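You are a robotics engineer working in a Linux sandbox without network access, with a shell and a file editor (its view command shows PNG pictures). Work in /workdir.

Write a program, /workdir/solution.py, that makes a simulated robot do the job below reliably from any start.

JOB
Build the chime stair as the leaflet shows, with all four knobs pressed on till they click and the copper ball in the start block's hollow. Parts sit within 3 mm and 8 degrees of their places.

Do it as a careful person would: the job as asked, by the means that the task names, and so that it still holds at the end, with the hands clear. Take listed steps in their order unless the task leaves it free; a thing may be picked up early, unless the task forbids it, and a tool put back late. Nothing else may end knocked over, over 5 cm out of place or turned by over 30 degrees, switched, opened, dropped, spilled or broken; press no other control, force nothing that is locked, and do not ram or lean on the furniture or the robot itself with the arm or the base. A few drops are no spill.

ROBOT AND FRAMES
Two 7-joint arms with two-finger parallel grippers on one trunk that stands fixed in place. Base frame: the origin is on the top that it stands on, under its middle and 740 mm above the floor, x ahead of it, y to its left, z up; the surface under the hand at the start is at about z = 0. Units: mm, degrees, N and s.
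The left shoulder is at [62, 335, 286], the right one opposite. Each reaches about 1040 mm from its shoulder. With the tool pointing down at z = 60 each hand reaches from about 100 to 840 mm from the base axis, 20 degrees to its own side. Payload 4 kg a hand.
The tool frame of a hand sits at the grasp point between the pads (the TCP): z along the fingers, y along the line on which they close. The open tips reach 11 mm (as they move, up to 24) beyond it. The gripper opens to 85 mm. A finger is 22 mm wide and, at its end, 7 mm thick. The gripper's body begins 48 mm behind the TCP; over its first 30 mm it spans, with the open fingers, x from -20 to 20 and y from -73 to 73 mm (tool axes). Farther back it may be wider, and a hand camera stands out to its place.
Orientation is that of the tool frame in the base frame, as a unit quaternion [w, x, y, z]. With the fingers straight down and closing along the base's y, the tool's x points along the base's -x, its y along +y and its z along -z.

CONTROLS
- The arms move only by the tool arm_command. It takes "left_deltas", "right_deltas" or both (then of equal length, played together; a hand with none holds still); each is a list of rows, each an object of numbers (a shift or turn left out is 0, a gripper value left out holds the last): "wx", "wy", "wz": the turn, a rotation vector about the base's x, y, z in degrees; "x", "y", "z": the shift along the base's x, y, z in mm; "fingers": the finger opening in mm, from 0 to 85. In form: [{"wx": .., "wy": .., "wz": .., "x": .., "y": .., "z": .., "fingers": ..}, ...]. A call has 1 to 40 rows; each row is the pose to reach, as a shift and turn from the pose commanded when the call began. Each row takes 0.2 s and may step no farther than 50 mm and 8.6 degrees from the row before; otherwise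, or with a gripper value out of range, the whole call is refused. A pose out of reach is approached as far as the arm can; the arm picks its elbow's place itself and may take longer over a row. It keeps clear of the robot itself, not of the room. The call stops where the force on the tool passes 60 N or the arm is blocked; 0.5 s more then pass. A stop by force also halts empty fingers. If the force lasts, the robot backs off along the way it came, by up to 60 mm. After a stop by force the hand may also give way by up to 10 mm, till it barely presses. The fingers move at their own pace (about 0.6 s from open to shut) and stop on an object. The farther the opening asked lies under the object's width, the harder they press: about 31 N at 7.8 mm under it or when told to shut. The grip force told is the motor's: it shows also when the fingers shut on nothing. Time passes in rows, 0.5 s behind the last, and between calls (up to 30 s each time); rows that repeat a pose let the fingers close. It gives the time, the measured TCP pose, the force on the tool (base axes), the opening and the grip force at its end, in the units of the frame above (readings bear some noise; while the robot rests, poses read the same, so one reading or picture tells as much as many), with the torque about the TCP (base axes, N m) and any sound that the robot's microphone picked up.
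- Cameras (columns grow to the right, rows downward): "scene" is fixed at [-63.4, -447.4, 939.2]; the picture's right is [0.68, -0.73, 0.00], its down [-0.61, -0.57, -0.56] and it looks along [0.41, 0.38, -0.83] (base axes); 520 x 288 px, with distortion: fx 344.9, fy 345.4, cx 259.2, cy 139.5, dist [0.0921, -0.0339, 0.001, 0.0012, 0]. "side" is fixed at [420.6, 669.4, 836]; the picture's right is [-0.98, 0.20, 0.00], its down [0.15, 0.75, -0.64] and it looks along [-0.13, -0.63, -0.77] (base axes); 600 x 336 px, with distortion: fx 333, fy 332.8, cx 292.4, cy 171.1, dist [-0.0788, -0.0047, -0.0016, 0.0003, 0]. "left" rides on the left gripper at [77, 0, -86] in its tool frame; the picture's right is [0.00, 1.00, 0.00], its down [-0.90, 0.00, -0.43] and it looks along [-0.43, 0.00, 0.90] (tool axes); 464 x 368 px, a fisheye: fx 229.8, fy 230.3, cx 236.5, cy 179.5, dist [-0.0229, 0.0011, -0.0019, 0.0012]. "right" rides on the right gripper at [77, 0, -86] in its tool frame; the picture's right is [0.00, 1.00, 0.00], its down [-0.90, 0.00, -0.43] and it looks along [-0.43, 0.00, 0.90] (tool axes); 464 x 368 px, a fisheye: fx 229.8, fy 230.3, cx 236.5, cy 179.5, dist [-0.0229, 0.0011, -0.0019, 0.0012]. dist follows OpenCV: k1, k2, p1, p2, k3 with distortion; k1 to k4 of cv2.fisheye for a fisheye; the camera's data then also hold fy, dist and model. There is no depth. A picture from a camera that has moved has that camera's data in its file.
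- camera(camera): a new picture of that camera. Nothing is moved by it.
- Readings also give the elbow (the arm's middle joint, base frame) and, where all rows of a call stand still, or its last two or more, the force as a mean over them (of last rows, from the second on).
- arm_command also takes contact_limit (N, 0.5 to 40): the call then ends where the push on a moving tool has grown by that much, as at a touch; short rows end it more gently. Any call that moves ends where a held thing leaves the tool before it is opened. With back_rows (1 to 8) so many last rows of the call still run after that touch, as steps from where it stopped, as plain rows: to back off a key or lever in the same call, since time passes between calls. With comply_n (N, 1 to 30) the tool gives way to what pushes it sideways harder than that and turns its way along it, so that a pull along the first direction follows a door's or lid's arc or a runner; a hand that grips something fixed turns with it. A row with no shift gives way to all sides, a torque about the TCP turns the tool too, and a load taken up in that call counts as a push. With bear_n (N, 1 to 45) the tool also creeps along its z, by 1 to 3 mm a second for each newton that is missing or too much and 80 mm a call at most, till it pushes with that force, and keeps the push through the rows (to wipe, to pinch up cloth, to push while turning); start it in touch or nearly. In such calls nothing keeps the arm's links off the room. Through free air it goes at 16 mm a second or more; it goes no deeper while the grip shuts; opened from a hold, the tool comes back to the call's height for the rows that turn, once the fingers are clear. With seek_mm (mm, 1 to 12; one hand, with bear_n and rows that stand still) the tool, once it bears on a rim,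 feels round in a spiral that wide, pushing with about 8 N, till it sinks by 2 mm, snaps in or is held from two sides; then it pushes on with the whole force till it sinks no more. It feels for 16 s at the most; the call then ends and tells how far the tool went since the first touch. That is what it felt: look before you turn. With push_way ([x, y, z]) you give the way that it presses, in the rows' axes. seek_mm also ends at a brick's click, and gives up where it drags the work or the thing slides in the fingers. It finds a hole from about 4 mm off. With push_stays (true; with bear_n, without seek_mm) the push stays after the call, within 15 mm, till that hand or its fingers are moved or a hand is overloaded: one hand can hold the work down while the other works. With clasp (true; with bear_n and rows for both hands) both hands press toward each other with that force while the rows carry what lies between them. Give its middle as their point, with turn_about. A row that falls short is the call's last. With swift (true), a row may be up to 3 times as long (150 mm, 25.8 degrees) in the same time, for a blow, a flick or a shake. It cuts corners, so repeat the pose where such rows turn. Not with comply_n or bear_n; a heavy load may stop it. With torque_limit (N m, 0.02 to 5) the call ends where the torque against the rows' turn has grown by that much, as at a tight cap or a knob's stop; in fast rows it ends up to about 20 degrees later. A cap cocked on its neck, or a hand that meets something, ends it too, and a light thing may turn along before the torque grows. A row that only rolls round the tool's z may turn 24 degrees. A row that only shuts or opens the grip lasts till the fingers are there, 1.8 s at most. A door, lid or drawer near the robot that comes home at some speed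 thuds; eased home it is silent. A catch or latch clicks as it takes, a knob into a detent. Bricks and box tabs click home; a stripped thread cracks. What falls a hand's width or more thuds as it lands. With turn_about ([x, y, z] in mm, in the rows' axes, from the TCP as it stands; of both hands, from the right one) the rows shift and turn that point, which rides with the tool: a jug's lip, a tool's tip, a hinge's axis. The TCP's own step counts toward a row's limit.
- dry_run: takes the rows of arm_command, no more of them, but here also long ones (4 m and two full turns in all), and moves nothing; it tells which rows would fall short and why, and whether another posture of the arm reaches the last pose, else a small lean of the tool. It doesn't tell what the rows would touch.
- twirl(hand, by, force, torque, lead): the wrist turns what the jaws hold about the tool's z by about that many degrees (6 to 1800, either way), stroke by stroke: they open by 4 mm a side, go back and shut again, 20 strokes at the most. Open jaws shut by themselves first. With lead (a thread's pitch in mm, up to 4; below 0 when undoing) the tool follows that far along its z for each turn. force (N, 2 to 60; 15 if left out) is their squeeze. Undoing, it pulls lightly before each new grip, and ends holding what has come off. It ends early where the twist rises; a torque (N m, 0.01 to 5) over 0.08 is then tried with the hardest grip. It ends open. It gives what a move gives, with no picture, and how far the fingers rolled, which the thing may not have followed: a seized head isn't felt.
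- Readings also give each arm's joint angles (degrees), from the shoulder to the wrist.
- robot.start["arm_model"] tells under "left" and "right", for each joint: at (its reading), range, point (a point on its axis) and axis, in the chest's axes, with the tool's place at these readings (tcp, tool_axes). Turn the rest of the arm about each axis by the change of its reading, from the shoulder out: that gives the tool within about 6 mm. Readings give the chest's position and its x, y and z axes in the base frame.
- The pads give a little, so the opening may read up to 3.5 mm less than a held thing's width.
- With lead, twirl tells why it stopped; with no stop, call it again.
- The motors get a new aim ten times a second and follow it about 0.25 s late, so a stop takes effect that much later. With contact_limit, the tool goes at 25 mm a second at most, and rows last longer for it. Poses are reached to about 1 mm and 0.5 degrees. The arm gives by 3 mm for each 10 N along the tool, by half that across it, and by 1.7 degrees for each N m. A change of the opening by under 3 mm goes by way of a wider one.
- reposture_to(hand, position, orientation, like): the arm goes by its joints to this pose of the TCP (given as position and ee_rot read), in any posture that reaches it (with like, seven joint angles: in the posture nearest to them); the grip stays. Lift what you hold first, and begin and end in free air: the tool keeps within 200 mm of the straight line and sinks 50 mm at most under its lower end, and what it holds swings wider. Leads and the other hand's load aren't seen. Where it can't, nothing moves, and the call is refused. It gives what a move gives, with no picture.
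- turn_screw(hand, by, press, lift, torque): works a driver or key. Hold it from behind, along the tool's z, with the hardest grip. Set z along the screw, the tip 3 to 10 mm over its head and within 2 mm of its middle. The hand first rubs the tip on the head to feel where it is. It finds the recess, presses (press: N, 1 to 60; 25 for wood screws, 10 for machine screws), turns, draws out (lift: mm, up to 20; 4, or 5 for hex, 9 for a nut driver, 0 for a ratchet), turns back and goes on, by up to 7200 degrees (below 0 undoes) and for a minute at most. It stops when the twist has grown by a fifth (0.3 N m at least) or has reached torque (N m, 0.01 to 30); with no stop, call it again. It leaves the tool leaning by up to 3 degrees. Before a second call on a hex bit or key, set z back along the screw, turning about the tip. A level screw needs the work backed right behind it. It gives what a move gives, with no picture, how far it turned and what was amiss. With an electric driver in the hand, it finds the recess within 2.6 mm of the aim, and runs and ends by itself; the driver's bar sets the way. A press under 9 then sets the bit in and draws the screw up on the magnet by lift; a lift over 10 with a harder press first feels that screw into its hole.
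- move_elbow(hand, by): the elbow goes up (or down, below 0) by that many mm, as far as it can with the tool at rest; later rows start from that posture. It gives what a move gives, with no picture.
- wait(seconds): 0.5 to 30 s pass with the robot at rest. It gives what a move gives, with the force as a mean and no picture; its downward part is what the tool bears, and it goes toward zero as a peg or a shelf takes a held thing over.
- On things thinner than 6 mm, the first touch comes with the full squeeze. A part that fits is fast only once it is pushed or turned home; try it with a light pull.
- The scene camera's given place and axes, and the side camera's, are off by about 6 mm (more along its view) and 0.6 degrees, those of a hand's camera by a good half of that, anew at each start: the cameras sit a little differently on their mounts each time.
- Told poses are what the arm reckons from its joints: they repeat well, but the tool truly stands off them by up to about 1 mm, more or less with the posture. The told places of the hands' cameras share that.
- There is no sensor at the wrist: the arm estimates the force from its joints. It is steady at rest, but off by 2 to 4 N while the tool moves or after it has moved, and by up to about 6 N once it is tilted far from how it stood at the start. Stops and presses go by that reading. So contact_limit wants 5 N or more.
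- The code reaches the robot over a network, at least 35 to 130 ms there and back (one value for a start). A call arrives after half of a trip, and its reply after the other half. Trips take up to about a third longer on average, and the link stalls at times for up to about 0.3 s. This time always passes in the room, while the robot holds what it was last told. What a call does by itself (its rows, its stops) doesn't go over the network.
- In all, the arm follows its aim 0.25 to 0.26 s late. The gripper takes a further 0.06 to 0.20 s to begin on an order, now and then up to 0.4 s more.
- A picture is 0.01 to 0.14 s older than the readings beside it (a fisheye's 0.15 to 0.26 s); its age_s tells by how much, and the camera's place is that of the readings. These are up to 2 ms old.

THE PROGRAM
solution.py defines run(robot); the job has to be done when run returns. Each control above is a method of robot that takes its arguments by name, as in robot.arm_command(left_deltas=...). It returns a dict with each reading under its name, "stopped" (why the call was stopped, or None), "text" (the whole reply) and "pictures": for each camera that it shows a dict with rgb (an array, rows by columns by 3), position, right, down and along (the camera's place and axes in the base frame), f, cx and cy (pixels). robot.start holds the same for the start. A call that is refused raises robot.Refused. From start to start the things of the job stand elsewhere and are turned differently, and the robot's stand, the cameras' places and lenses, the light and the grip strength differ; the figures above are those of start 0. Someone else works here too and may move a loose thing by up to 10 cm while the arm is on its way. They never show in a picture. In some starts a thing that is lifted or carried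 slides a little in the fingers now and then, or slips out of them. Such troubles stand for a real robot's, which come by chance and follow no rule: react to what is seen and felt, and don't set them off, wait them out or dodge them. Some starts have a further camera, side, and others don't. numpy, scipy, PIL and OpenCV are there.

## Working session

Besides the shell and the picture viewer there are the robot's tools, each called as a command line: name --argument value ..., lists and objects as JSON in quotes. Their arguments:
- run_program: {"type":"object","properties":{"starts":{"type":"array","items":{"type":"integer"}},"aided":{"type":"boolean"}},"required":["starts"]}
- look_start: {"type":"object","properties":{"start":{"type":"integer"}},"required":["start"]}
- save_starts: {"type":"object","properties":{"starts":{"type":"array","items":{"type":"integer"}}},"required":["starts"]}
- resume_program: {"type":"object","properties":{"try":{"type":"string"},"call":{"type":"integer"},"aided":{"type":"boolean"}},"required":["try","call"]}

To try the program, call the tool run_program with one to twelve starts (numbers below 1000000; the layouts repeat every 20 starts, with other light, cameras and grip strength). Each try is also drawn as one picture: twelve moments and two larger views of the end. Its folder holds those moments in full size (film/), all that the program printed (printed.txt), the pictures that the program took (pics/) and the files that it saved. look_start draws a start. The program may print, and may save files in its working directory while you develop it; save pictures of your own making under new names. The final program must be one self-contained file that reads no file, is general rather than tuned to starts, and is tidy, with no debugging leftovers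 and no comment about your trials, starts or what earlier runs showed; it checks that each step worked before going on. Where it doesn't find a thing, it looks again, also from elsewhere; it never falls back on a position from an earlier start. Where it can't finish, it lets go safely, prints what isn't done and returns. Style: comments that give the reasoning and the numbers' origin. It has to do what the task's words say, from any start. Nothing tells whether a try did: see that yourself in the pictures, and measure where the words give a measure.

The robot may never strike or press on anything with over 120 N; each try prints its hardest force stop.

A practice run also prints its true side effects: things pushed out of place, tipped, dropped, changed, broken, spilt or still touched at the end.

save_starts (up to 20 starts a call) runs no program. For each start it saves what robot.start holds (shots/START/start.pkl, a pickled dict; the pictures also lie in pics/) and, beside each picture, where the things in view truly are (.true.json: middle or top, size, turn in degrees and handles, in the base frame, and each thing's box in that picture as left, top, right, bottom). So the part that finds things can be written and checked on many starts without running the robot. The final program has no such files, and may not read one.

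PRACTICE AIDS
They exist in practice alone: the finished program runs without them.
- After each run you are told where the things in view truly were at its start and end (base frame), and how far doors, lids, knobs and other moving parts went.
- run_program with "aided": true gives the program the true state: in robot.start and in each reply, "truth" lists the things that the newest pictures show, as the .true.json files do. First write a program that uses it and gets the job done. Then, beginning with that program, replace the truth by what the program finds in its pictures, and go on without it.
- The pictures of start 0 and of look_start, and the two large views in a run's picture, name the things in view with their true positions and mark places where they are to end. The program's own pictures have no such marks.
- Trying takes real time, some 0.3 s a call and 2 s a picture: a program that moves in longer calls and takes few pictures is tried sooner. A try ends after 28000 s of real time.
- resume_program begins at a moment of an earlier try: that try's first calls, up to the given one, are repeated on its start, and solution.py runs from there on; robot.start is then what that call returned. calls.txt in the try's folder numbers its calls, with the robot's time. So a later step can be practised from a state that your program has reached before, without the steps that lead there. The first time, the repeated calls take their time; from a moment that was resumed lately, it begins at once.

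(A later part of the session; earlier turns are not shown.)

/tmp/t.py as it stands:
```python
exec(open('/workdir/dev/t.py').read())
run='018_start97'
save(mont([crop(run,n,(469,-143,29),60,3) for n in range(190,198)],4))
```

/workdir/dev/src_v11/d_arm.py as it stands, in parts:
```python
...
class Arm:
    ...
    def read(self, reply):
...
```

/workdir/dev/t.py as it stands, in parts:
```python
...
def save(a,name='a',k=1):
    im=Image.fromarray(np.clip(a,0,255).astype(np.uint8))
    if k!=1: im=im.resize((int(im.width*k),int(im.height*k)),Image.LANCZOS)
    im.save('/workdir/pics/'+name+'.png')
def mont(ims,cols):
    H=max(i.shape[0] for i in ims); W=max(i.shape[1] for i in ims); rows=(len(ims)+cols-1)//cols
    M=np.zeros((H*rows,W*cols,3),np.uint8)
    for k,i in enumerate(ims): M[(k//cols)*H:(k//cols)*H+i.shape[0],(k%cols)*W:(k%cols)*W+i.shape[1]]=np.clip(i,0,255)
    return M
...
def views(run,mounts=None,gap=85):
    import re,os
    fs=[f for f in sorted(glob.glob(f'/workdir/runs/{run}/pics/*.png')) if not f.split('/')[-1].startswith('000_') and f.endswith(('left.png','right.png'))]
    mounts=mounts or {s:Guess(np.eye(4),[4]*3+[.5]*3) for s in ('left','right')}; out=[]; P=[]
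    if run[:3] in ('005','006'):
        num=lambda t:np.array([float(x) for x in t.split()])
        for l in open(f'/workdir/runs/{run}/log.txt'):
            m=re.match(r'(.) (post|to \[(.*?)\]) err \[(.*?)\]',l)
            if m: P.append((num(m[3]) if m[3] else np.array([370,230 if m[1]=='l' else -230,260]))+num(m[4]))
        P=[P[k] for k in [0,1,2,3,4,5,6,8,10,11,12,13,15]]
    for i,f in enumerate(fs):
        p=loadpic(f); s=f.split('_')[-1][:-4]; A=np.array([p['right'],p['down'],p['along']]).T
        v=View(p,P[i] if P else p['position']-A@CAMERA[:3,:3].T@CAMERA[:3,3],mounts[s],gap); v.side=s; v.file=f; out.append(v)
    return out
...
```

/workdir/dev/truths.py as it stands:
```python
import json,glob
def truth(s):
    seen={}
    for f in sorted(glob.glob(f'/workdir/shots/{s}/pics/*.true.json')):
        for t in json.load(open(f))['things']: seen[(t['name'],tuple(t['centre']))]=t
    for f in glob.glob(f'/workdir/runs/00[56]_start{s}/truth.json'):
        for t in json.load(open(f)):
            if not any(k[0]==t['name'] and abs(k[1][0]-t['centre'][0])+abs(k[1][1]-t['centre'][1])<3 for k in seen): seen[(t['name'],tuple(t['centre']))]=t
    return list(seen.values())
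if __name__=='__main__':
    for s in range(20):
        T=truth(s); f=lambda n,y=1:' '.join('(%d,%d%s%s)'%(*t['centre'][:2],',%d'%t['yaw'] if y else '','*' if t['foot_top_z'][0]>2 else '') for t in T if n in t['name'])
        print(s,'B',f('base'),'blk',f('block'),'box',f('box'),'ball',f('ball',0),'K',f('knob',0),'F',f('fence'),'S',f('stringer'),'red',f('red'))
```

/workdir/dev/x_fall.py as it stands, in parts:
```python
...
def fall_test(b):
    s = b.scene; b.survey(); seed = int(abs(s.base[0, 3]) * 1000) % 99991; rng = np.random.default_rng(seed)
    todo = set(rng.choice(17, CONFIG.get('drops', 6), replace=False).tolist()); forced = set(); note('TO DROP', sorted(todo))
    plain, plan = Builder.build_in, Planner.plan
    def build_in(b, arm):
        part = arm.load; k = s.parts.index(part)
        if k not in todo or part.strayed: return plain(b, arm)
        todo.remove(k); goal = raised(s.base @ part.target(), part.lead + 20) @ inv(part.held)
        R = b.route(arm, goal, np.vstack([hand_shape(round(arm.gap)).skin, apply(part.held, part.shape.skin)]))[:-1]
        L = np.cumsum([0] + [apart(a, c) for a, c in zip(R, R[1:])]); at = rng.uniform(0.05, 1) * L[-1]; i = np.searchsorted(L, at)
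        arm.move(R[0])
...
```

View /workdir/runs/019_start111/film.png

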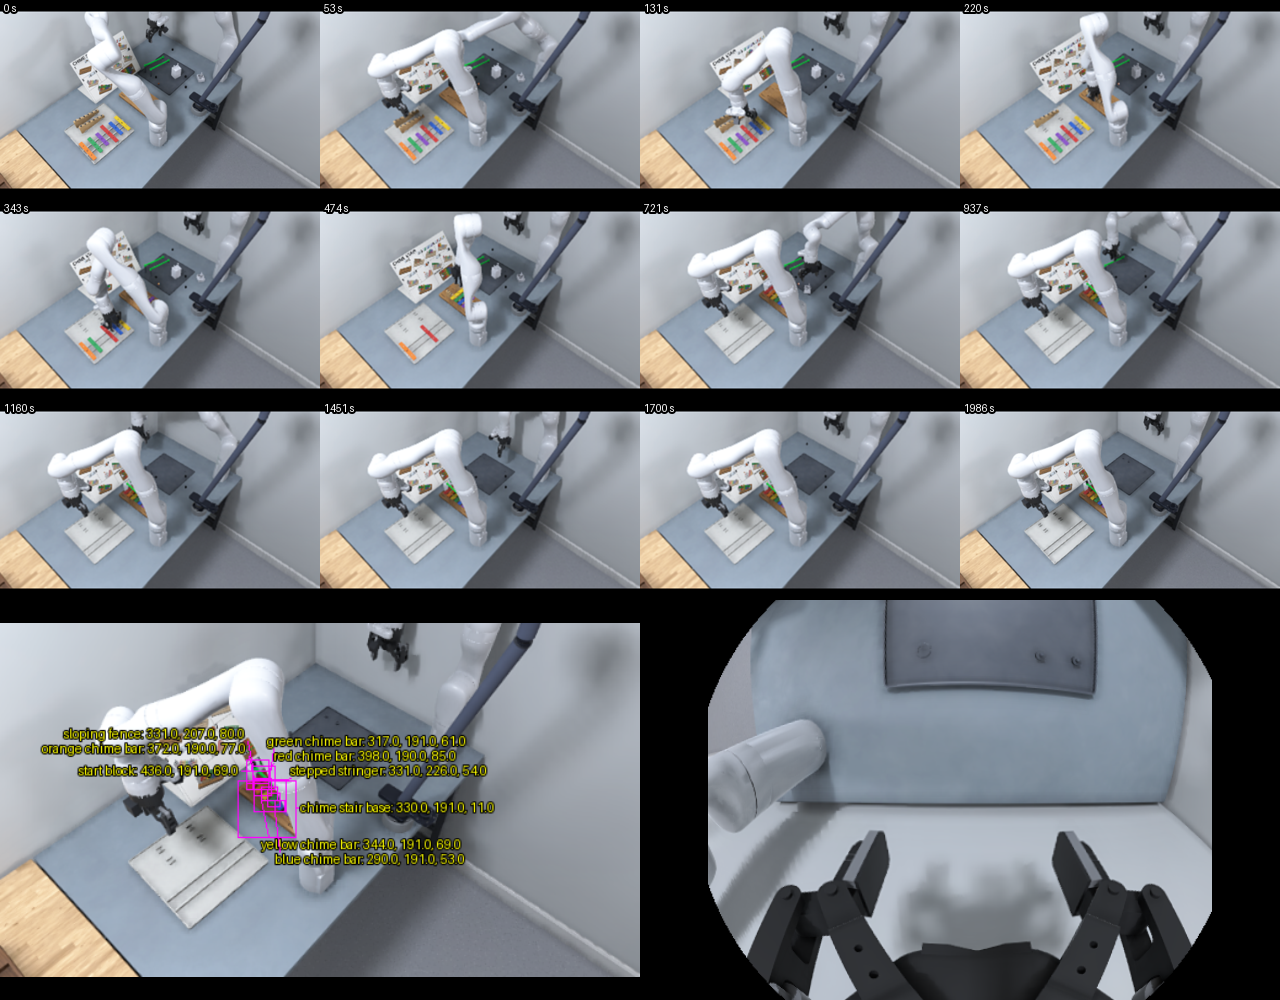

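```bash
cd /workdir; cp solution.py dev/solution_v11_final.py; ls runs/019_start111 runs/019_start111/film; ls runs/019_start111/pics | tail -5; cat runs/019_start111/printed.txt; tail -5 runs/019_start111/calls.txt
```

```text
runs/019_start111:
calls.txt
film
film.png
pics
printed.txt
solution.py

runs/019_start111/film:
00_0s.png
01_53s.png
02_131s.png
03_220s.png
04_343s.png
05_474s.png
06_721s.png
07_937s.png
08_1160s.png
09_1451s.png
10_1700s.png
11_1986s.png
975_right.png
992_right.json
992_right.png
995_right.json
995_right.png
The end box: it slipped out of the fingers.
The knob: it is not where it was.
The knob: it slipped out of the fingers.
The knob: it slipped out of the fingers.
The chime stair is built.
983 1971.9 s reposture_to
984 1973.0 s wait
985 1973.0 s camera
986 1980.6 s reposture_to
987 1985.9 s reposture_to
```

```bash
cd /workdir; cat > dev/ends.py <<'EOF'
exec(open('/workdir/dev/t.py').read())
import re
ims=[]
for d in sorted(glob.glob(f'/workdir/runs/{sys.argv[1]}_*')):
    fs=sorted([f for f in glob.glob(d+'/pics/*.png') if f.endswith(('left.png','right.png'))],key=lambda f:int(f.split('/')[-1].split('_')[0]))
    im=np.array(Image.open(fs[-1]).convert('RGB'))[0:300,40:424].copy(); cv2.putText(im,d.split('start')[1],(4,16),0,.6,(255,0,255),2); ims.append(im)
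save(mont(ims,4))
EOF
python3 dev/ends.py 019
```

```text
(no output)
```

View /workdir/pics/a.png

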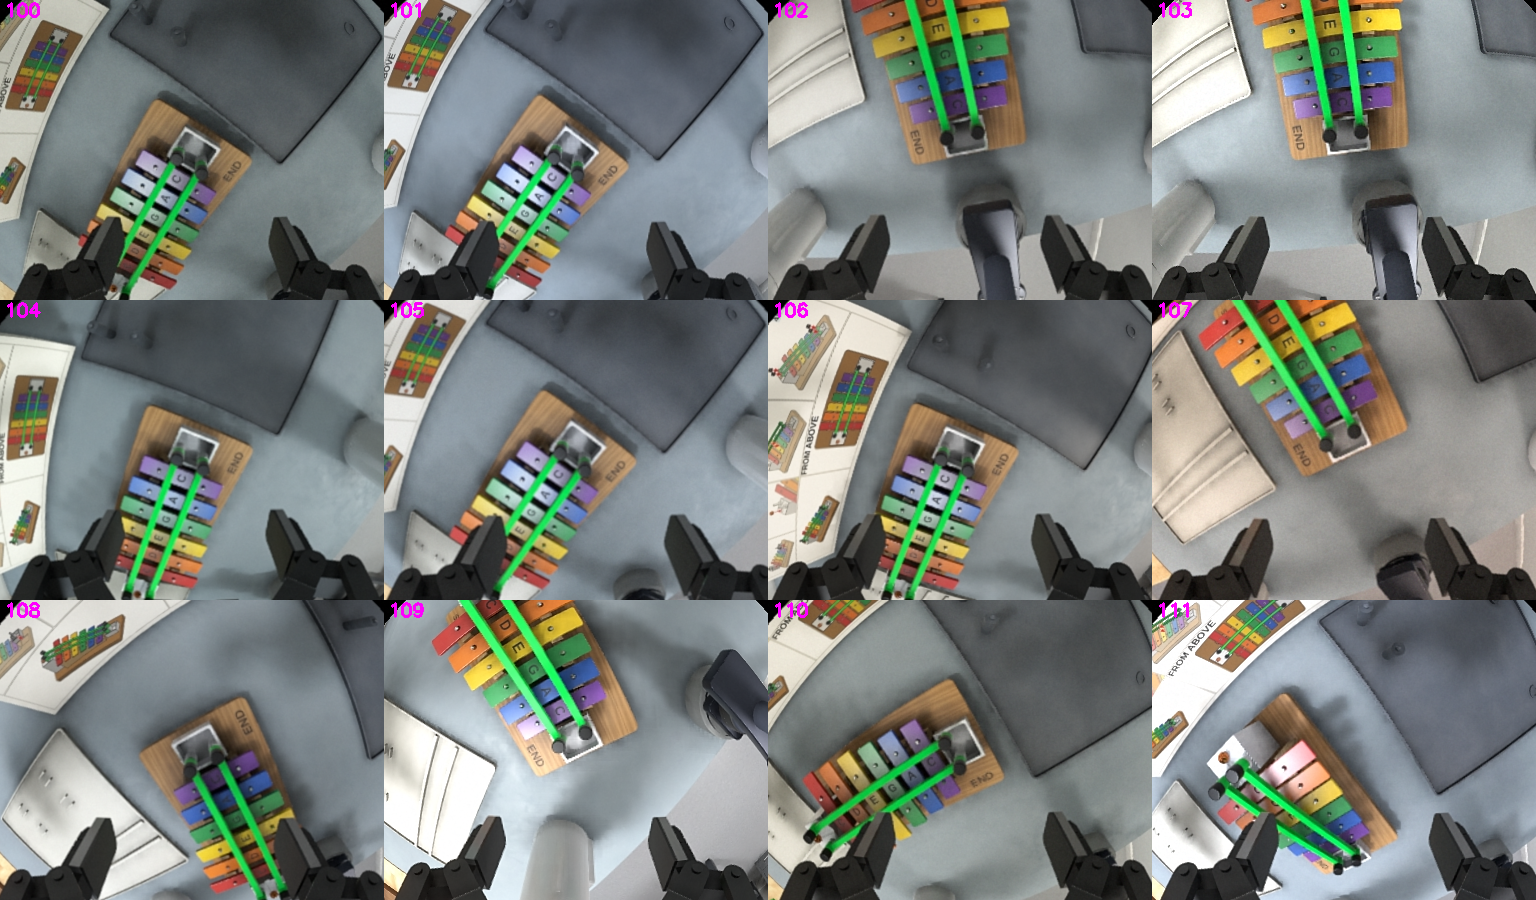

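```bash
cd /workdir; sed -e 's/Image.open(fs\[-1\])/Image.open(fs[-int(sys.argv[2])])/' -i dev/ends.py; python3 dev/ends.py 019 2
```

```text
(no output)
```

View /workdir/pics/a.png

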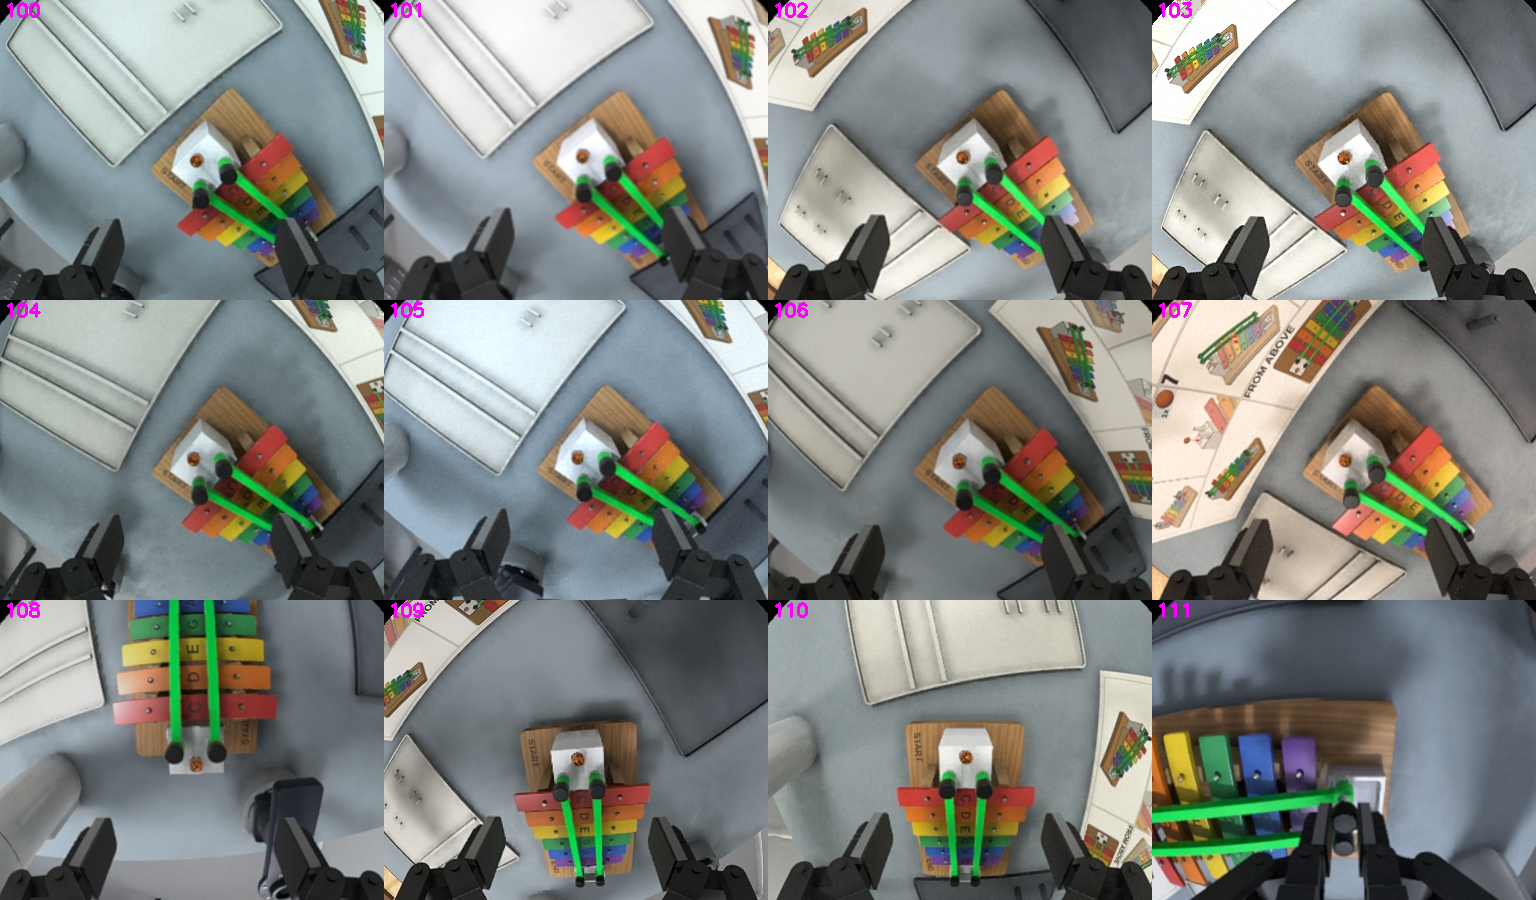

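```bash
cd /workdir; cat dev/build.py; sed -n 1,70p src/y_dev.py; cat dev/falls15.py | tail -30
```

```text
import sys,glob,re
args=dict(a.split('=') for a in sys.argv[1:] if '=' in a); final='final' in sys.argv
src=''.join(open(f).read() for f in sorted(glob.glob('/workdir/src/[a-x]_*.py')))
if final: src=''.join(l for l in src.splitlines(True) if '#DBG' not in l)
else:
    cfg={}
    if 'until' in args: cfg['until']=int(args['until'])
    if 'state' in args:      # state=RUN:K,RUN:K
        cfg['state']=[]
        for a in args['state'].split(','):
            r,k=a.split(':'); l=[l for l in open(f'/workdir/runs/{r}/log.txt') if l.startswith('===== %s '%k)][0].split()
            print(r,'call',l[-3],'t',l[-1]); cfg['state'].append((float(l[-1]),open(f'/workdir/runs/{r}/state_{int(k):02d}.pkl','rb').read()))
    src+=open('/workdir/src/y_dev.py').read()+'CONFIG = %r\n'%cfg
    if 'extra' in args: src+=open(args['extra']).read()
compile(src,'s','exec'); open('/workdir/solution.py','w').write(src); print(len(src.splitlines()),'lines')


# ================= development hooks (not part of the final program)
import time, pickle, os, traceback, copy
np.set_printoptions(suppress=True, linewidth=250, precision=2)
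DEV = dict(log=None, calls=0, t0=time.time(), n=0, time=0, offline=False)
def note(*a):
    if DEV['log'] is not None: print(*[str(x).replace('np.float64', '') for x in a], file=DEV['log'], flush=True)
def log(arm, r):
    DEV['time'] = r['time_s']
    extra = [l for l in r['text'].split('\n') if l and not l.startswith(('time_s', 'left_', 'right_', 'chest', 'stopped in row'))]
    extra = [l for l in extra if 'joints allow' not in l]
    note('   #%d t%.0f/%.0f' % (DEV['calls'], r['time_s'], time.time() - DEV['t0']), arm.side[0], arm.T[:3, 3].round(1), 'F', arm.force.round(1), 'gap', arm.gap, 'q', np.round(r[arm.side + '_joint angles']).astype(int), 'STOP ' + r['stopped'][:90] if r.get('stopped') else '', ' | '.join(extra)[:330] if DEV['calls'] else '')
def keep(view, arm, picture):
    DEV['n'] += 1; view.number = DEV['n']; view.raw = dict(picture=dict(picture), tcp=arm.T[:3, 3].copy(), gap=arm.gap, side=arm.side)
    view.raw['picture'] = {k: np.array(v) if k == 'rgb' else v for k, v in picture.items()}
    note('   view', view.number)
    pickle.dump(dict(view.raw, mount=arm.mount.T, truth=DEV.get('truth')), open('view_%03d.pkl' % view.number, 'wb'))
def shown(view, placed, others):
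    if DEV['log'] is not None and not DEV['offline']:
        flat = lambda L: [(s.edges if e else None, s.solids, getattr(s, 'radius', 0), s.convex, T) for (s, T), e in L]
        pickle.dump(dict(placed=flat((p, 1) for p in placed), others=flat((p, 0) for p in others)), open('shown_%03d.pkl' % view.number, 'wb'))
def state_of(b):
    s = b.scene; flat = lambda L: [(sh.solids, T) for sh, T in L]
    return dict(base=s.base, corner=s.corner, fixtures=flat(s.fixtures), trays=flat(s.trays), ruled_out=s.ruled_out, mounts=[a.mount.T for a in b.arms], busy=next((a.side for a in b.arms if not a.parked), None),
                parts=[{k: v for k, v in vars(p).items() if isinstance(v, (np.ndarray, int, float, bool, type(None)))} for p in s.parts], calls=DEV['calls'], n=DEV['n'])
def restore(b, d):
    s = b.scene
    def shape(solids): sh = Shape(); sh.solids = solids; return sh
    s.base, s.corner, s.ruled_out = d['base'], d['corner'], d['ruled_out']
    s.fixtures, s.trays = ([(shape(a), T) for a, T in d[k]] for k in ('fixtures', 'trays'))
    for sh, _ in s.trays: sh.edges = tray_shape().edges
    if len(s.fixtures[0][0].solids) > 1: s.fixtures[:1] = Scene().fixtures
    s.fixtures = [(f(), T) for f, (_, T) in zip([table_shape, mounts_shape, leaflet_shape, walls_shape] + [fence_stand_shape] * 9, s.fixtures)]
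    for a, T in zip(b.arms, d['mounts']): a.mount = Guess(T, [.3] * 3 + [.05] * 3)
    for p, v in zip(s.parts, d['parts']): vars(p).update({k: v[k] for k in ('T', 'seat', 'last_seen')}, sure=v.get('sure', True))
    for a in b.arms: a.parked = a.side != d['busy']
    DEV['calls'] = d['calls']; DEV['n'] = d['n']
class Enough(Exception): pass
def checkpoint(b, part):
    k = b.scene.parts.index(part); note('=====', k, part.name, 'call', DEV['calls'], 't', DEV['time'])
    pickle.dump(state_of(b), open('state_%02d.pkl' % k, 'wb'))
    if k >= CONFIG.get('until', 99): raise Enough()
class Counting:
    def __init__(s, r): s.r = r; s.start = r.start; s.Refused = r.Refused
    def __getattr__(s, n):
        def f(**k):
            DEV['calls'] += 1; r = getattr(s.r, n)(**k)
            if n == 'camera' and 'truth' in r: DEV['truth'] = r['truth']
            return r
        return f
_run = run
def run(robot):
    DEV['log'] = open('log.txt', 'w')
    try:
        if 'state' in CONFIG:
            def survey(b):
                t, d = min(CONFIG['state'], key=lambda e: abs(e[0] - robot.start['time_s'])); note('resumed', t, robot.start['time_s']); restore(b, pickle.loads(d))
            Builder.survey = survey
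        _run(Counting(robot))
    except Enough: pass
    except Exception:
        note(traceback.format_exc()); print(traceback.format_exc()[-600:])
    note('END', DEV['time'], time.time() - DEV['t0']); DEV['log'].close()

exec(open('/workdir/dev/t_fall.py').read().split("cases=")[0])
import re
NAMES=['stringer']*2+[c+' bar' for c in reversed(BAR_COLOURS)]+['block','box','ball','fence','fence']+['knob']*4
def fallcases(batch):
    out=[]
    for d in sorted(glob.glob(f'/workdir/runs/{batch}_*')):
        run=d.split('/')[-1]; cur=None
        for ln,l in enumerate(open(d+'/log.txt')):
            if l.startswith('DROP'):
                k=int(l.split()[1]); cur=dict(run=run,k=k,at=np.array([float(x) for x in l[l.index('[')+1:l.index(']')].split()]),views=[],line=ln,loc=[],troubles=0,open=True,ok=None); out.append(cur)
            elif cur is None: continue
            elif l.startswith('   view') and cur['open']: cur['views'].append(int(l.split()[1]))
            elif l.startswith('locate') and cur['open']: cur['loc'].append(l.strip())
            elif l.startswith('plan'): cur['open']=False
            elif l.startswith('TROUBLE'): cur['troubles']+=1
            elif l.startswith('GAVE'): cur['ok']=False; cur=None
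            elif l.startswith('====='): cur['ok']=True; cur=None
    return out
if __name__=='__main__':
    for i,c in enumerate(fallcases(sys.argv[1])):
        T=[t for t in tr(c['run'],c['views'][0],NAMES[c['k']].split()[0])]
        T=sorted(T,key=lambda t:norm(np.array(t[0])[:2]-c['at'][:2]))[:1]
        print(i,c['run'][-2:],c['k'],NAMES[c['k']],c['at'][:3].round(),'views',c['views'][0],len(c['views']),'truth',T and (np.round(T[0][0]).astype(int).tolist(),round(T[0][1])),'tr',c['troubles']-1,c['ok'])
```

```bash
cd /workdir; sed -e "s/todo = set(rng.choice(17, CONFIG.get('drops', 6), replace=False).tolist())/todo = {10, 13, 14, 15, 16}/" dev/x_fall.py > dev/x_fall2.py; grep -n "todo = " dev/x_fall2.py | cut -c1-120; python3 dev/build.py extra=dev/x_fall2.py
```

```text
4:    todo = {10, 13, 14, 15, 16}; forced = set(); note('TO DROP', sorted(todo))
2564 lines
```

run_program --starts '[32,33,34,35,36,37,38,39]' --aided true

```text
start 32: the program ran to its end; ended at 2256 s after 1038 calls; force stops 0; side effects: none; picture: runs/020_start32/film.png
truly, at the start (base frame, mm): chime stair base middle [329.0, 27.0, 11.0], turned -171.0 degrees; stepped stringer middle [427.0, 300.0, 42.0], turned -90.0 degrees; stepped stringer middle [481.0, 300.0, 42.0], turned -90.0 degrees; start block middle [363.0, -391.0, 57.0], turned -8.0 degrees; end box middle [281.0, -130.0, 25.0], turned -158.0 degrees; red chime bar middle [305.0, 275.0, 16.0], turned -90.0 degrees; orange chime bar middle [305.0, 425.0, 16.0], turned -90.0 degrees; yellow chime bar middle [305.0, 175.0, 16.0], turned -90.0 degrees; green chime bar middle [305.0, 375.0, 16.0], turned -90.0 degrees; blue chime bar middle [305.0, 225.0, 16.0], turned -90.0 degrees; purple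 chime bar middle [305.0, 325.0, 16.0], turned -90.0 degrees; copper ball middle [177.0, -162.0, 6.0], turned -140.0 degrees; sloping fence middle [427.0, -310.0, 46.0], turned -90.0 degrees; sloping fence middle [481.0, -310.0, 46.0], turned -90.0 degrees; push-on knob middle [246.0, -477.0, 7.0], turned 26.0 degrees; push-on knob middle [481.0, -135.0, 7.0], turned 48.0 degrees
truly, at the end (base frame, mm): chime stair base middle [329.0, 27.0, 11.0], turned -171.0 degrees; stepped stringer middle [323.0, 62.0, 54.0], turned -166.0 degrees; stepped stringer middle [335.0, -8.0, 54.0], turned -175.0 degrees; start block middle [434.0, 45.0, 69.0], turned -171.0 degrees; end box middle [225.0, 10.0, 41.0], turned -171.0 degrees; red chime bar middle [396.0, 39.0, 85.0], turned -170.0 degrees; orange chime bar middle [370.0, 33.0, 77.0], turned -170.0 degrees; yellow chime bar middle [343.0, 29.0, 69.0], turned -170.0 degrees; green chime bar middle [317.0, 25.0, 61.0], turned -170.0 degrees; blue chime bar middle [290.0, 21.0, 53.0], turned -170.0 degrees; purple chime bar middle [263.0, 15.0, 45.0], turned -171.0 degrees; copper ball middle [445.0, 47.0, 98.0], turned 154.0 degrees; sloping fence middle [327.0, 43.0, 80.0], turned -171.0 degrees; sloping fence middle [333.0, 12.0, 79.0], turned -171.0 degrees; push-on knob middle [424.0, 59.0, 122.0], turned 92.0 degrees; push-on knob middle [230.0, 27.0, 65.0], turned 33.0 degrees
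The stringer: it slipped out of the fingers.
The purple bar: it is not where it was.
The blue bar: it is not where it was.
The green bar: it is not where it was.
The green bar: something is in the way.
The green bar: something is in the way.
The green bar: something is in the way.
The green bar: something is in the way.
The green bar: something is in the way.
The yellow bar: it is not where it was.
The orange bar: it is not where it was.
The red bar: it is not where it was.
The ball: dropped on purpose.
The knob: it is not where it was.
The knob: dropped on purpose.
The knob: dropped on purpose.
The knob: dropped on purpose.
The knob: it is not where it was.
The knob: it is not where it was.
The knob: something is in the way.
The knob: it is not where it was.
The knob: something is in the way.
The knob: it is not where it was.
The knob: it is not where it was.
The chime stair is built.

start 33: the program ran to its end; ended at 4303 s after 1668 calls; force stops 0; side effects: none; picture: runs/020_start33/film.png
truly, at the start (base frame, mm): chime stair base middle [231.0, 19.0, 11.0], turned 1.0 degrees; stepped stringer middle [408.0, 316.0, 42.0], turned -86.0 degrees; stepped stringer middle [462.0, 320.0, 42.0], turned -86.0 degrees; start block middle [165.0, -441.0, 53.0], turned 97.0 degrees; end box middle [328.0, -327.0, 29.0], turned 123.0 degrees; red chime bar middle [288.0, 283.0, 16.0], turned -86.0 degrees; orange chime bar middle [278.0, 433.0, 16.0], turned -86.0 degrees; yellow chime bar middle [294.0, 183.0, 16.0], turned -86.0 degrees; green chime bar middle [281.0, 383.0, 16.0], turned -86.0 degrees; blue chime bar middle [291.0, 233.0, 16.0], turned -86.0 degrees; purple chime bar middle [284.0, 333.0, 16.0], turned -86.0 degrees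; copper ball middle [383.0, -405.0, 10.0], turned -109.0 degrees; sloping fence middle [427.0, -310.0, 46.0], turned -90.0 degrees; sloping fence middle [481.0, -310.0, 46.0], turned -90.0 degrees; push-on knob middle [616.0, -315.0, 7.0], turned 122.0 degrees; push-on knob middle [362.0, -542.0, 7.0], turned 139.0 degrees
truly, at the end (base frame, mm): chime stair base middle [231.0, 19.0, 11.0], turned 1.0 degrees; stepped stringer middle [231.0, 54.0, 54.0], turned -4.0 degrees; stepped stringer middle [231.0, -16.0, 54.0], turned 6.0 degrees; start block middle [125.0, 17.0, 69.0], turned 1.0 degrees; end box middle [337.0, 21.0, 41.0], turned 1.0 degrees; red chime bar middle [164.0, 18.0, 85.0], turned 0.0 degrees; orange chime bar middle [190.0, 18.0, 77.0], turned 0.0 degrees; yellow chime bar middle [218.0, 18.0, 69.0], turned 1.0 degrees; green chime bar middle [245.0, 19.0, 61.0], turned 0.0 degrees; blue chime bar middle [272.0, 19.0, 53.0], turned 0.0 degrees; purple chime bar middle [299.0, 20.0, 45.0], turned 0.0 degrees; sloping fence middle [231.0, 4.0, 80.0], turned 1.0 degrees; sloping fence middle [230.0, 35.0, 80.0], turned 1.0 degrees; push-on knob middle [133.0, 1.0, 122.0], turned -179.0 degrees; push-on knob middle [239.0, -8.0, 71.0], turned -165.0 degrees; push-on knob middle [329.0, 5.0, 65.0], turned -15.0 degrees
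The ball: dropped on purpose.
The knob: dropped on purpose.
The knob: dropped on purpose.
The knob: no way to take it was found.
The knob: it is not where it was.
The knob: it is not where it was.
The knob: it is not where it was.
The knob: no way to take it was found.
The knob: no way to take it was found.
The knob: no way to take it was found.
The knob: no way to take it was found.
The knob: no way to take it was found.
The knob: no way to take it was found.
The knob: no way to take it was found.
The knob: no way to take it was found.
The knob: no way to take it was found.
The knob: dropped on purpose.
The knob: dropped on purpose.
Not in place: knob

start 34: the program ran to its end; ended at 2000 s after 913 calls; force stops 0; side effects: none; picture: runs/020_start34/film.png
truly, at the start (base frame, mm): chime stair base middle [279.0, -31.0, 11.0], turned -178.0 degrees; stepped stringer middle [395.0, 294.0, 42.0], turned -80.0 degrees; stepped stringer middle [448.0, 304.0, 42.0], turned -80.0 degrees; start block middle [176.0, -201.0, 53.0], turned -38.0 degrees; end box middle [203.0, -528.0, 25.0], turned -124.0 degrees; red chime bar middle [279.0, 249.0, 16.0], turned -80.0 degrees; orange chime bar middle [254.0, 397.0, 16.0], turned -80.0 degrees; yellow chime bar middle [296.0, 150.0, 16.0], turned -80.0 degrees; green chime bar middle [262.0, 348.0, 16.0], turned -80.0 degrees; blue chime bar middle [288.0, 200.0, 16.0], turned -80.0 degrees; purple chime bar middle [271.0, 298.0, 16.0], turned -80.0 degrees; copper ball middle [460.0, -73.0, 6.0], turned 162.0 degrees; sloping fence middle [427.0, -360.0, 46.0], turned -90.0 degrees; sloping fence middle [481.0, -360.0, 46.0], turned -90.0 degrees; push-on knob middle [313.0, -337.0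, 11.0], turned 57.0 degrees; push-on knob middle [176.0, -284.0, 7.0], turned 107.0 degrees
truly, at the end (base frame, mm): chime stair base middle [279.0, -31.0, 11.0], turned -178.0 degrees; stepped stringer middle [278.0, 4.0, 54.0], turned -173.0 degrees; stepped stringer middle [281.0, -67.0, 54.0], turned 177.0 degrees; start block middle [385.0, -27.0, 69.0], turned -178.0 degrees; end box middle [173.0, -35.0, 41.0], turned -178.0 degrees; red chime bar middle [347.0, -28.0, 85.0], turned -178.0 degrees; orange chime bar middle [320.0, -30.0, 77.0], turned -178.0 degrees; yellow chime bar middle [293.0, -31.0, 69.0], turned -178.0 degrees; green chime bar middle [266.0, -32.0, 61.0], turned -177.0 degrees; blue chime bar middle [239.0, -32.0, 53.0], turned -177.0 degrees; purple chime bar middle [212.0, -34.0, 45.0], turned -178.0 degrees; sloping fence middle [427.0, -360.0, 46.0], turned -90.0 degrees; sloping fence middle [481.0, -360.0, 46.0], turned -90.0 degrees; push-on knob middle [313.0, -337.0, 11.0], turned 57.0 degrees; push-on knob middle [176.0, -284.0, 7.0], turned 107.0 degrees; push-on knob middle [236.0, -379.0, 11.0], turned 33.0 degrees
The red bar: it slipped out of the fingers.
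The ball: dropped on purpose.
The ball: it is not where it was.
The ball: it is not where it was.
The ball: something is in the way.
The ball: the hand caught on something.
The ball: the hand caught on something.
The ball: the hand caught on something.
The ball: the hand caught on something.
The ball: the hand caught on something.
The ball: the hand caught on something.
The ball: the hand caught on something.
The ball: the hand caught on something.
The ball: the hand caught on something.
The ball: the hand caught on something.
The fence: the hand caught on something.
The fence: the hand caught on something.
The fence: the hand caught on something.
The fence: the hand caught on something.
The fence: the hand caught on something.
The fence: the hand caught on something.
The fence: the hand caught on something.
The fence: the hand caught on something.
The fence: the hand caught on something.
The fence: the hand caught on something.
The fence: the hand caught on something.
The fence: the hand caught on something.
The fence: the hand caught on something.
The fence: the hand caught on something.
While clearing the hands: the hand caught on something.
Not in place: fence, fence, knob, knob, knob, knob

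start 35: the program ran to its end; ended at 2492 s after 1100 calls; force stops 0; side effects: none; picture: runs/020_start35/film.png
truly, at the start (base frame, mm): chime stair base middle [231.0, 109.0, 11.0], turned -17.0 degrees; stepped stringer middle [407.0, 409.0, 42.0], turned -87.0 degrees; stepped stringer middle [461.0, 412.0, 42.0], turned -87.0 degrees; start block middle [446.0, 10.0, 53.0], turned -37.0 degrees; end box middle [178.0, -155.0, 25.0], turned 94.0 degrees; red chime bar middle [287.0, 379.0, 16.0], turned -87.0 degrees; orange chime bar middle [280.0, 528.0, 16.0], turned -87.0 degrees; yellow chime bar middle [291.0, 279.0, 16.0], turned -87.0 degrees; green chime bar middle [282.0, 479.0, 16.0], turned -87.0 degrees; blue chime bar middle [289.0, 329.0, 16.0], turned -87.0 degrees; purple chime bar middle [284.0, 429.0, 16.0], turned -87.0 degrees; copper ball middle [397.0, -90.0, 10.0], turned -140.0 degrees; sloping fence middle [427.0, -210.0, 46.0], turned -90.0 degrees; sloping fence middle [481.0, -210.0, 46.0], turned -90.0 degrees; push-on knob middle [191.0, -39.0, 7.0], turned 152.0 degrees; push-on knob middle [303.0, -329.0, 11.0], turned 129.0 degrees
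truly, at the end (base frame, mm): chime stair base middle [231.0, 109.0, 11.0], turned -17.0 degrees; stepped stringer middle [221.0, 75.0, 54.0], turned -12.0 degrees; stepped stringer middle [241.0, 142.0, 54.0], turned -22.0 degrees; start block middle [129.0, 139.0, 69.0], turned -17.0 degrees; end box middle [332.0, 78.0, 41.0], turned -17.0 degrees; red chime bar middle [167.0, 128.0, 85.0], turned -17.0 degrees; orange chime bar middle [193.0, 121.0, 77.0], turned -17.0 degrees; yellow chime bar middle [218.0, 112.0, 69.0], turned -17.0 degrees; green chime bar middle [244.0, 104.0, 61.0], turned -18.0 degrees; blue chime bar middle [270.0, 97.0, 53.0], turned -17.0 degrees; purple chime bar middle [296.0, 89.0, 45.0], turned -17.0 degrees; sloping fence middle [226.0, 94.0, 80.0], turned -17.0 degrees; sloping fence middle [235.0, 124.0, 80.0], turned -17.0 degrees; push-on knob middle [132.0, 122.0, 122.0], turned -171.0 degrees; push-on knob middle [320.0, 65.0, 65.0], turned -76.0 degrees; push-on knob middle [329.0, 96.0, 65.0], turned 90.0 degrees
The orange bar: it slipped out of the fingers.
The red bar: it slipped out of the fingers.
The ball: dropped on purpose.
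The knob: dropped on purpose.
The knob: dropped on purpose.
The knob: dropped on purpose.
The knob: dropped on purpose.
The chime stair is built.

start 36: the program ran to its end; ended at 1764 s after 892 calls; force stops 0; side effects: none; picture: runs/020_start36/film.png
truly, at the start (base frame, mm): chime stair base middle [240.0, 98.0, 11.0], turned 174.0 degrees; stepped stringer middle [401.0, 390.0, 42.0], turned -85.0 degrees; stepped stringer middle [455.0, 394.0, 42.0], turned -85.0 degrees; start block middle [639.0, -176.0, 53.0], turned -32.0 degrees; end box middle [353.0, -280.0, 29.0], turned 10.0 degrees; red chime bar middle [282.0, 355.0, 16.0], turned -85.0 degrees; orange chime bar middle [270.0, 505.0, 16.0], turned -85.0 degrees; yellow chime bar middle [290.0, 255.0, 16.0], turned -85.0 degrees; green chime bar middle [274.0, 455.0, 16.0], turned -85.0 degrees; blue chime bar middle [286.0, 305.0, 16.0], turned -85.0 degrees; purple chime bar middle [278.0, 405.0, 16.0], turned -85.0 degrees; copper ball middle [300.0, -237.0, 10.0], turned 32.0 degrees; sloping fence middle [427.0, -210.0, 46.0], turned -90.0 degrees; sloping fence middle [481.0, -210.0, 46.0], turned -90.0 degrees; push-on knob middle [179.0, -96.0, 7.0], turned -178.0 degrees; push-on knob middle [432.0, -82.0, 11.0], turned -97.0 degrees
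truly, at the end (base frame, mm): chime stair base middle [240.0, 98.0, 11.0], turned 174.0 degrees; stepped stringer middle [237.0, 63.0, 54.0], turned 170.0 degrees; stepped stringer middle [243.0, 133.0, 54.0], turned 179.0 degrees; start block middle [346.0, 88.0, 69.0], turned 175.0 degrees; end box middle [135.0, 108.0, 41.0], turned 174.0 degrees; red chime bar middle [308.0, 91.0, 85.0], turned 175.0 degrees; orange chime bar middle [280.0, 94.0, 77.0], turned 175.0 degrees; yellow chime bar middle [253.0, 97.0, 69.0], turned 175.0 degrees; green chime bar middle [227.0, 99.0, 61.0], turned 174.0 degrees; blue chime bar middle [200.0, 102.0, 53.0], turned 174.0 degrees; purple chime bar middle [173.0, 104.0, 45.0], turned 174.0 degrees; sloping fence middle [243.0, 114.0, 80.0], turned 175.0 degrees; sloping fence middle [240.0, 83.0, 80.0], turned 175.0 degrees; push-on knob middle [337.0, 73.0, 122.0], turned -86.0 degrees; push-on knob middle [142.0, 92.0, 65.0], turned -51.0 degrees; push-on knob middle [145.0, 124.0, 65.0], turned 88.0 degrees
The ball: dropped on purpose.
The knob: dropped on purpose.
The knob: dropped on purpose.
The knob: dropped on purpose.
The knob: dropped on purpose.
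The chime stair is built.

start 37: the program ran to its end; ended at 2129 s after 962 calls; force stops 0; side effects: none; picture: runs/020_start37/film.png
truly, at the start (base frame, mm): chime stair base middle [362.0, -118.0, 11.0], turned 149.0 degrees; stepped stringer middle [414.0, 217.0, 42.0], turned -87.0 degrees; stepped stringer middle [468.0, 220.0, 42.0], turned -87.0 degrees; start block middle [305.0, -338.0, 57.0], turned -64.0 degrees; end box middle [637.0, -360.0, 25.0], turned -83.0 degrees; red chime bar middle [294.0, 185.0, 16.0], turned -87.0 degrees; orange chime bar middle [285.0, 334.0, 16.0], turned -87.0 degrees; yellow chime bar middle [300.0, 85.0, 16.0], turned -87.0 degrees; green chime bar middle [288.0, 285.0, 16.0], turned -87.0 degrees; blue chime bar middle [297.0, 135.0, 16.0], turned -87.0 degrees; purple chime bar middle [291.0, 235.0, 16.0], turned -87.0 degrees; copper ball middle [211.0, -582.0, 6.0], turned 170.0 degrees; sloping fence middle [427.0, -410.0, 46.0], turned -90.0 degrees; sloping fence middle [481.0, -410.0, 46.0], turned -90.0 degrees; push-on knob middle [175.0, -395.0, 7.0], turned -4.0 degrees; push-on knob middle [298.0, -443.0, 11.0], turned -46.0 degrees
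truly, at the end (base frame, mm): chime stair base middle [362.0, -118.0, 11.0], turned 149.0 degrees; stepped stringer middle [380.0, -88.0, 54.0], turned 154.0 degrees; stepped stringer middle [344.0, -148.0, 54.0], turned 145.0 degrees; start block middle [453.0, -172.0, 69.0], turned 149.0 degrees; end box middle [271.0, -64.0, 41.0], turned 149.0 degrees; red chime bar middle [420.0, -152.0, 85.0], turned 150.0 degrees; orange chime bar middle [397.0, -140.0, 77.0], turned 150.0 degrees; yellow chime bar middle [374.0, -126.0, 69.0], turned 150.0 degrees; green chime bar middle [351.0, -112.0, 61.0], turned 150.0 degrees; blue chime bar middle [327.0, -97.0, 53.0], turned 150.0 degrees; purple chime bar middle [304.0, -84.0, 45.0], turned 150.0 degrees; copper ball middle [465.0, -178.0, 98.0], turned 151.0 degrees; sloping fence middle [355.0, -132.0, 80.0], turned 149.0 degrees; sloping fence middle [371.0, -105.0, 80.0], turned 149.0 degrees; push-on knob middle [270.0, -82.0, 65.0], turned -105.0 degrees; push-on knob middle [286.0, -54.0, 65.0], turned 7.0 degrees
The ball: dropped on purpose.
The knob: dropped on purpose.
The knob: dropped on purpose.
The knob: dropped on purpose.
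The knob: dropped on purpose.
The knob: the grip missed.
The chime stair is built.

start 38: the program ran to its end; ended at 1763 s after 862 calls; force stops 0; side effects: none; picture: runs/020_start38/film.png
truly, at the start (base frame, mm): chime stair base middle [306.0, 50.0, 11.0], turned -26.0 degrees; stepped stringer middle [361.0, 350.0, 42.0], turned -89.0 degrees; stepped stringer middle [415.0, 351.0, 42.0], turned -89.0 degrees; start block middle [130.0, -206.0, 53.0], turned 130.0 degrees; end box middle [346.0, -317.0, 29.0], turned -125.0 degrees; red chime bar middle [239.0, 323.0, 16.0], turned -89.0 degrees; orange chime bar middle [237.0, 473.0, 16.0], turned -89.0 degrees; yellow chime bar middle [240.0, 223.0, 16.0], turned -89.0 degrees; green chime bar middle [237.0, 423.0, 16.0], turned -89.0 degrees; blue chime bar middle [240.0, 273.0, 16.0], turned -89.0 degrees; purple chime bar middle [238.0, 373.0, 16.0], turned -89.0 degrees; copper ball middle [394.0, -254.0, 10.0], turned 101.0 degrees; sloping fence middle [310.0, -213.0, 46.0], turned 0.0 degrees; sloping fence middle [310.0, -159.0, 46.0], turned 0.0 degrees; push-on knob middle [381.0, -105.0, 7.0], turned -99.0 degrees; push-on knob middle [470.0, -243.0, 7.0], turned 120.0 degrees
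truly, at the end (base frame, mm): chime stair base middle [306.0, 50.0, 11.0], turned -26.0 degrees; stepped stringer middle [290.0, 19.0, 54.0], turned -21.0 degrees; stepped stringer middle [322.0, 82.0, 54.0], turned -31.0 degrees; start block middle [211.0, 97.0, 69.0], turned -26.0 degrees; end box middle [401.0, 3.0, 41.0], turned -26.0 degrees; red chime bar middle [246.0, 80.0, 85.0], turned -27.0 degrees; orange chime bar middle [270.0, 68.0, 77.0], turned -26.0 degrees; yellow chime bar middle [294.0, 57.0, 69.0], turned -26.0 degrees; green chime bar middle [319.0, 45.0, 61.0], turned -27.0 degrees; blue chime bar middle [342.0, 33.0, 53.0], turned -26.0 degrees; purple chime bar middle [367.0, 21.0, 45.0], turned -27.0 degrees; sloping fence middle [299.0, 36.0, 80.0], turned -26.0 degrees; sloping fence middle [313.0, 65.0, 80.0], turned -26.0 degrees; push-on knob middle [211.0, 79.0, 122.0], turned -145.0 degrees; push-on knob middle [226.0, 108.0, 122.0], turned -174.0 degrees; push-on knob middle [387.0, -7.0, 65.0], turned -157.0 degrees
The ball: dropped on purpose.
The knob: dropped on purpose.
The knob: dropped on purpose.
The knob: dropped on purpose.
The knob: dropped on purpose.
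The chime stair is built.

start 39: the program ran to its end; ended at 4448 s after 1825 calls; force stops 0; side effects: none; picture: runs/020_start39/film.png
truly, at the start (base frame, mm): chime stair base middle [341.0, -110.0, 11.0], turned -91.0 degrees; stepped stringer middle [402.0, 243.0, 42.0], turned -83.0 degrees; stepped stringer middle [456.0, 249.0, 42.0], turned -83.0 degrees; start block middle [164.0, -68.0, 53.0], turned -43.0 degrees; end box middle [189.0, -183.0, 25.0], turned -108.0 degrees; red chime bar middle [284.0, 204.0, 16.0], turned -83.0 degrees; orange chime bar middle [267.0, 353.0, 16.0], turned -83.0 degrees; yellow chime bar middle [295.0, 105.0, 16.0], turned -83.0 degrees; green chime bar middle [273.0, 303.0, 16.0], turned -83.0 degrees; blue chime bar middle [290.0, 154.0, 16.0], turned -83.0 degrees; purple chime bar middle [278.0, 254.0, 16.0], turned -83.0 degrees; copper ball middle [261.0, -598.0, 6.0], turned 68.0 degrees; sloping fence middle [427.0, -410.0, 46.0], turned -90.0 degrees; sloping fence middle [481.0, -410.0, 46.0], turned -90.0 degrees; push-on knob middle [257.0, -526.0, 11.0], turned -21.0 degrees; push-on knob middle [454.0, -241.0, 7.0], turned -86.0 degrees
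truly, at the end (base frame, mm): chime stair base middle [335.0, -84.0, 11.0], turned -91.0 degrees; stepped stringer middle [300.0, -83.0, 54.0], turned -86.0 degrees; stepped stringer middle [371.0, -84.0, 54.0], turned -96.0 degrees; start block middle [337.0, 22.0, 69.0], turned -91.0 degrees; end box middle [339.0, -194.0, 47.0], turned -83.0 degrees; red chime bar middle [337.0, -17.0, 85.0], turned -90.0 degrees; orange chime bar middle [336.0, -44.0, 77.0], turned -90.0 degrees; yellow chime bar middle [336.0, -71.0, 69.0], turned -91.0 degrees; green chime bar middle [335.0, -98.0, 61.0], turned -91.0 degrees; blue chime bar middle [335.0, -125.0, 53.0], turned -90.0 degrees; purple chime bar middle [335.0, -151.0, 45.0], turned -91.0 degrees; copper ball middle [544.0, -342.0, 6.0], turned -173.0 degrees; sloping fence middle [312.0, -84.0, 78.0], turned -95.0 degrees; sloping fence middle [354.0, -85.0, 83.0], turned -90.0 degrees; push-on knob middle [165.0, -510.0, 11.0], turned -46.0 degrees; push-on knob middle [238.0, -180.0, 7.0], turned -143.0 degrees
The stringer: it slipped out of the fingers.
The stringer: it is not seated.
The purple bar: it slipped out of the fingers.
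The purple bar: it slipped out of the fingers.
The purple bar: the fingers have no room.
The start block: it slipped out of the fingers.
The ball: dropped on purpose.
The ball: something is in the way.
The ball: something is in the way.
The ball: something is in the way.
The ball: something is in the way.
The ball: something is in the way.
The ball: something is in the way.
The ball: something is in the way.
The ball: something is in the way.
The ball: something is in the way.
The ball: something is in the way.
The fence: it lies otherwise than it seemed.
The fence: it lies otherwise than it seemed.
The fence: it lies otherwise than it seemed.
The fence: it lies otherwise than it seemed.
The knob: dropped on purpose.
The knob: the robot refused a move (it found no way there; nothing moved).
The knob: it slipped out of the fingers.
The knob: it slipped out of the fingers.
The knob: dropped on purpose.
The knob: dropped on purpose.
The knob: it is not where it was.
The knob: it is not where it was.
The knob: it lies otherwise than it seemed.
The knob: something is in the way.
The knob: something is in the way.
The knob: something is in the way.
The knob: it lies otherwise than it seemed.
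The knob: the stair was lost from sight.
The knob: it lies otherwise than it seemed.
The knob: the stair was lost from sight.
The knob: the stair was lost from sight.
The knob: it is not where it was.
The knob: the stair was lost from sight.
The knob: the stair was lost from sight.
Not in place: ball
```

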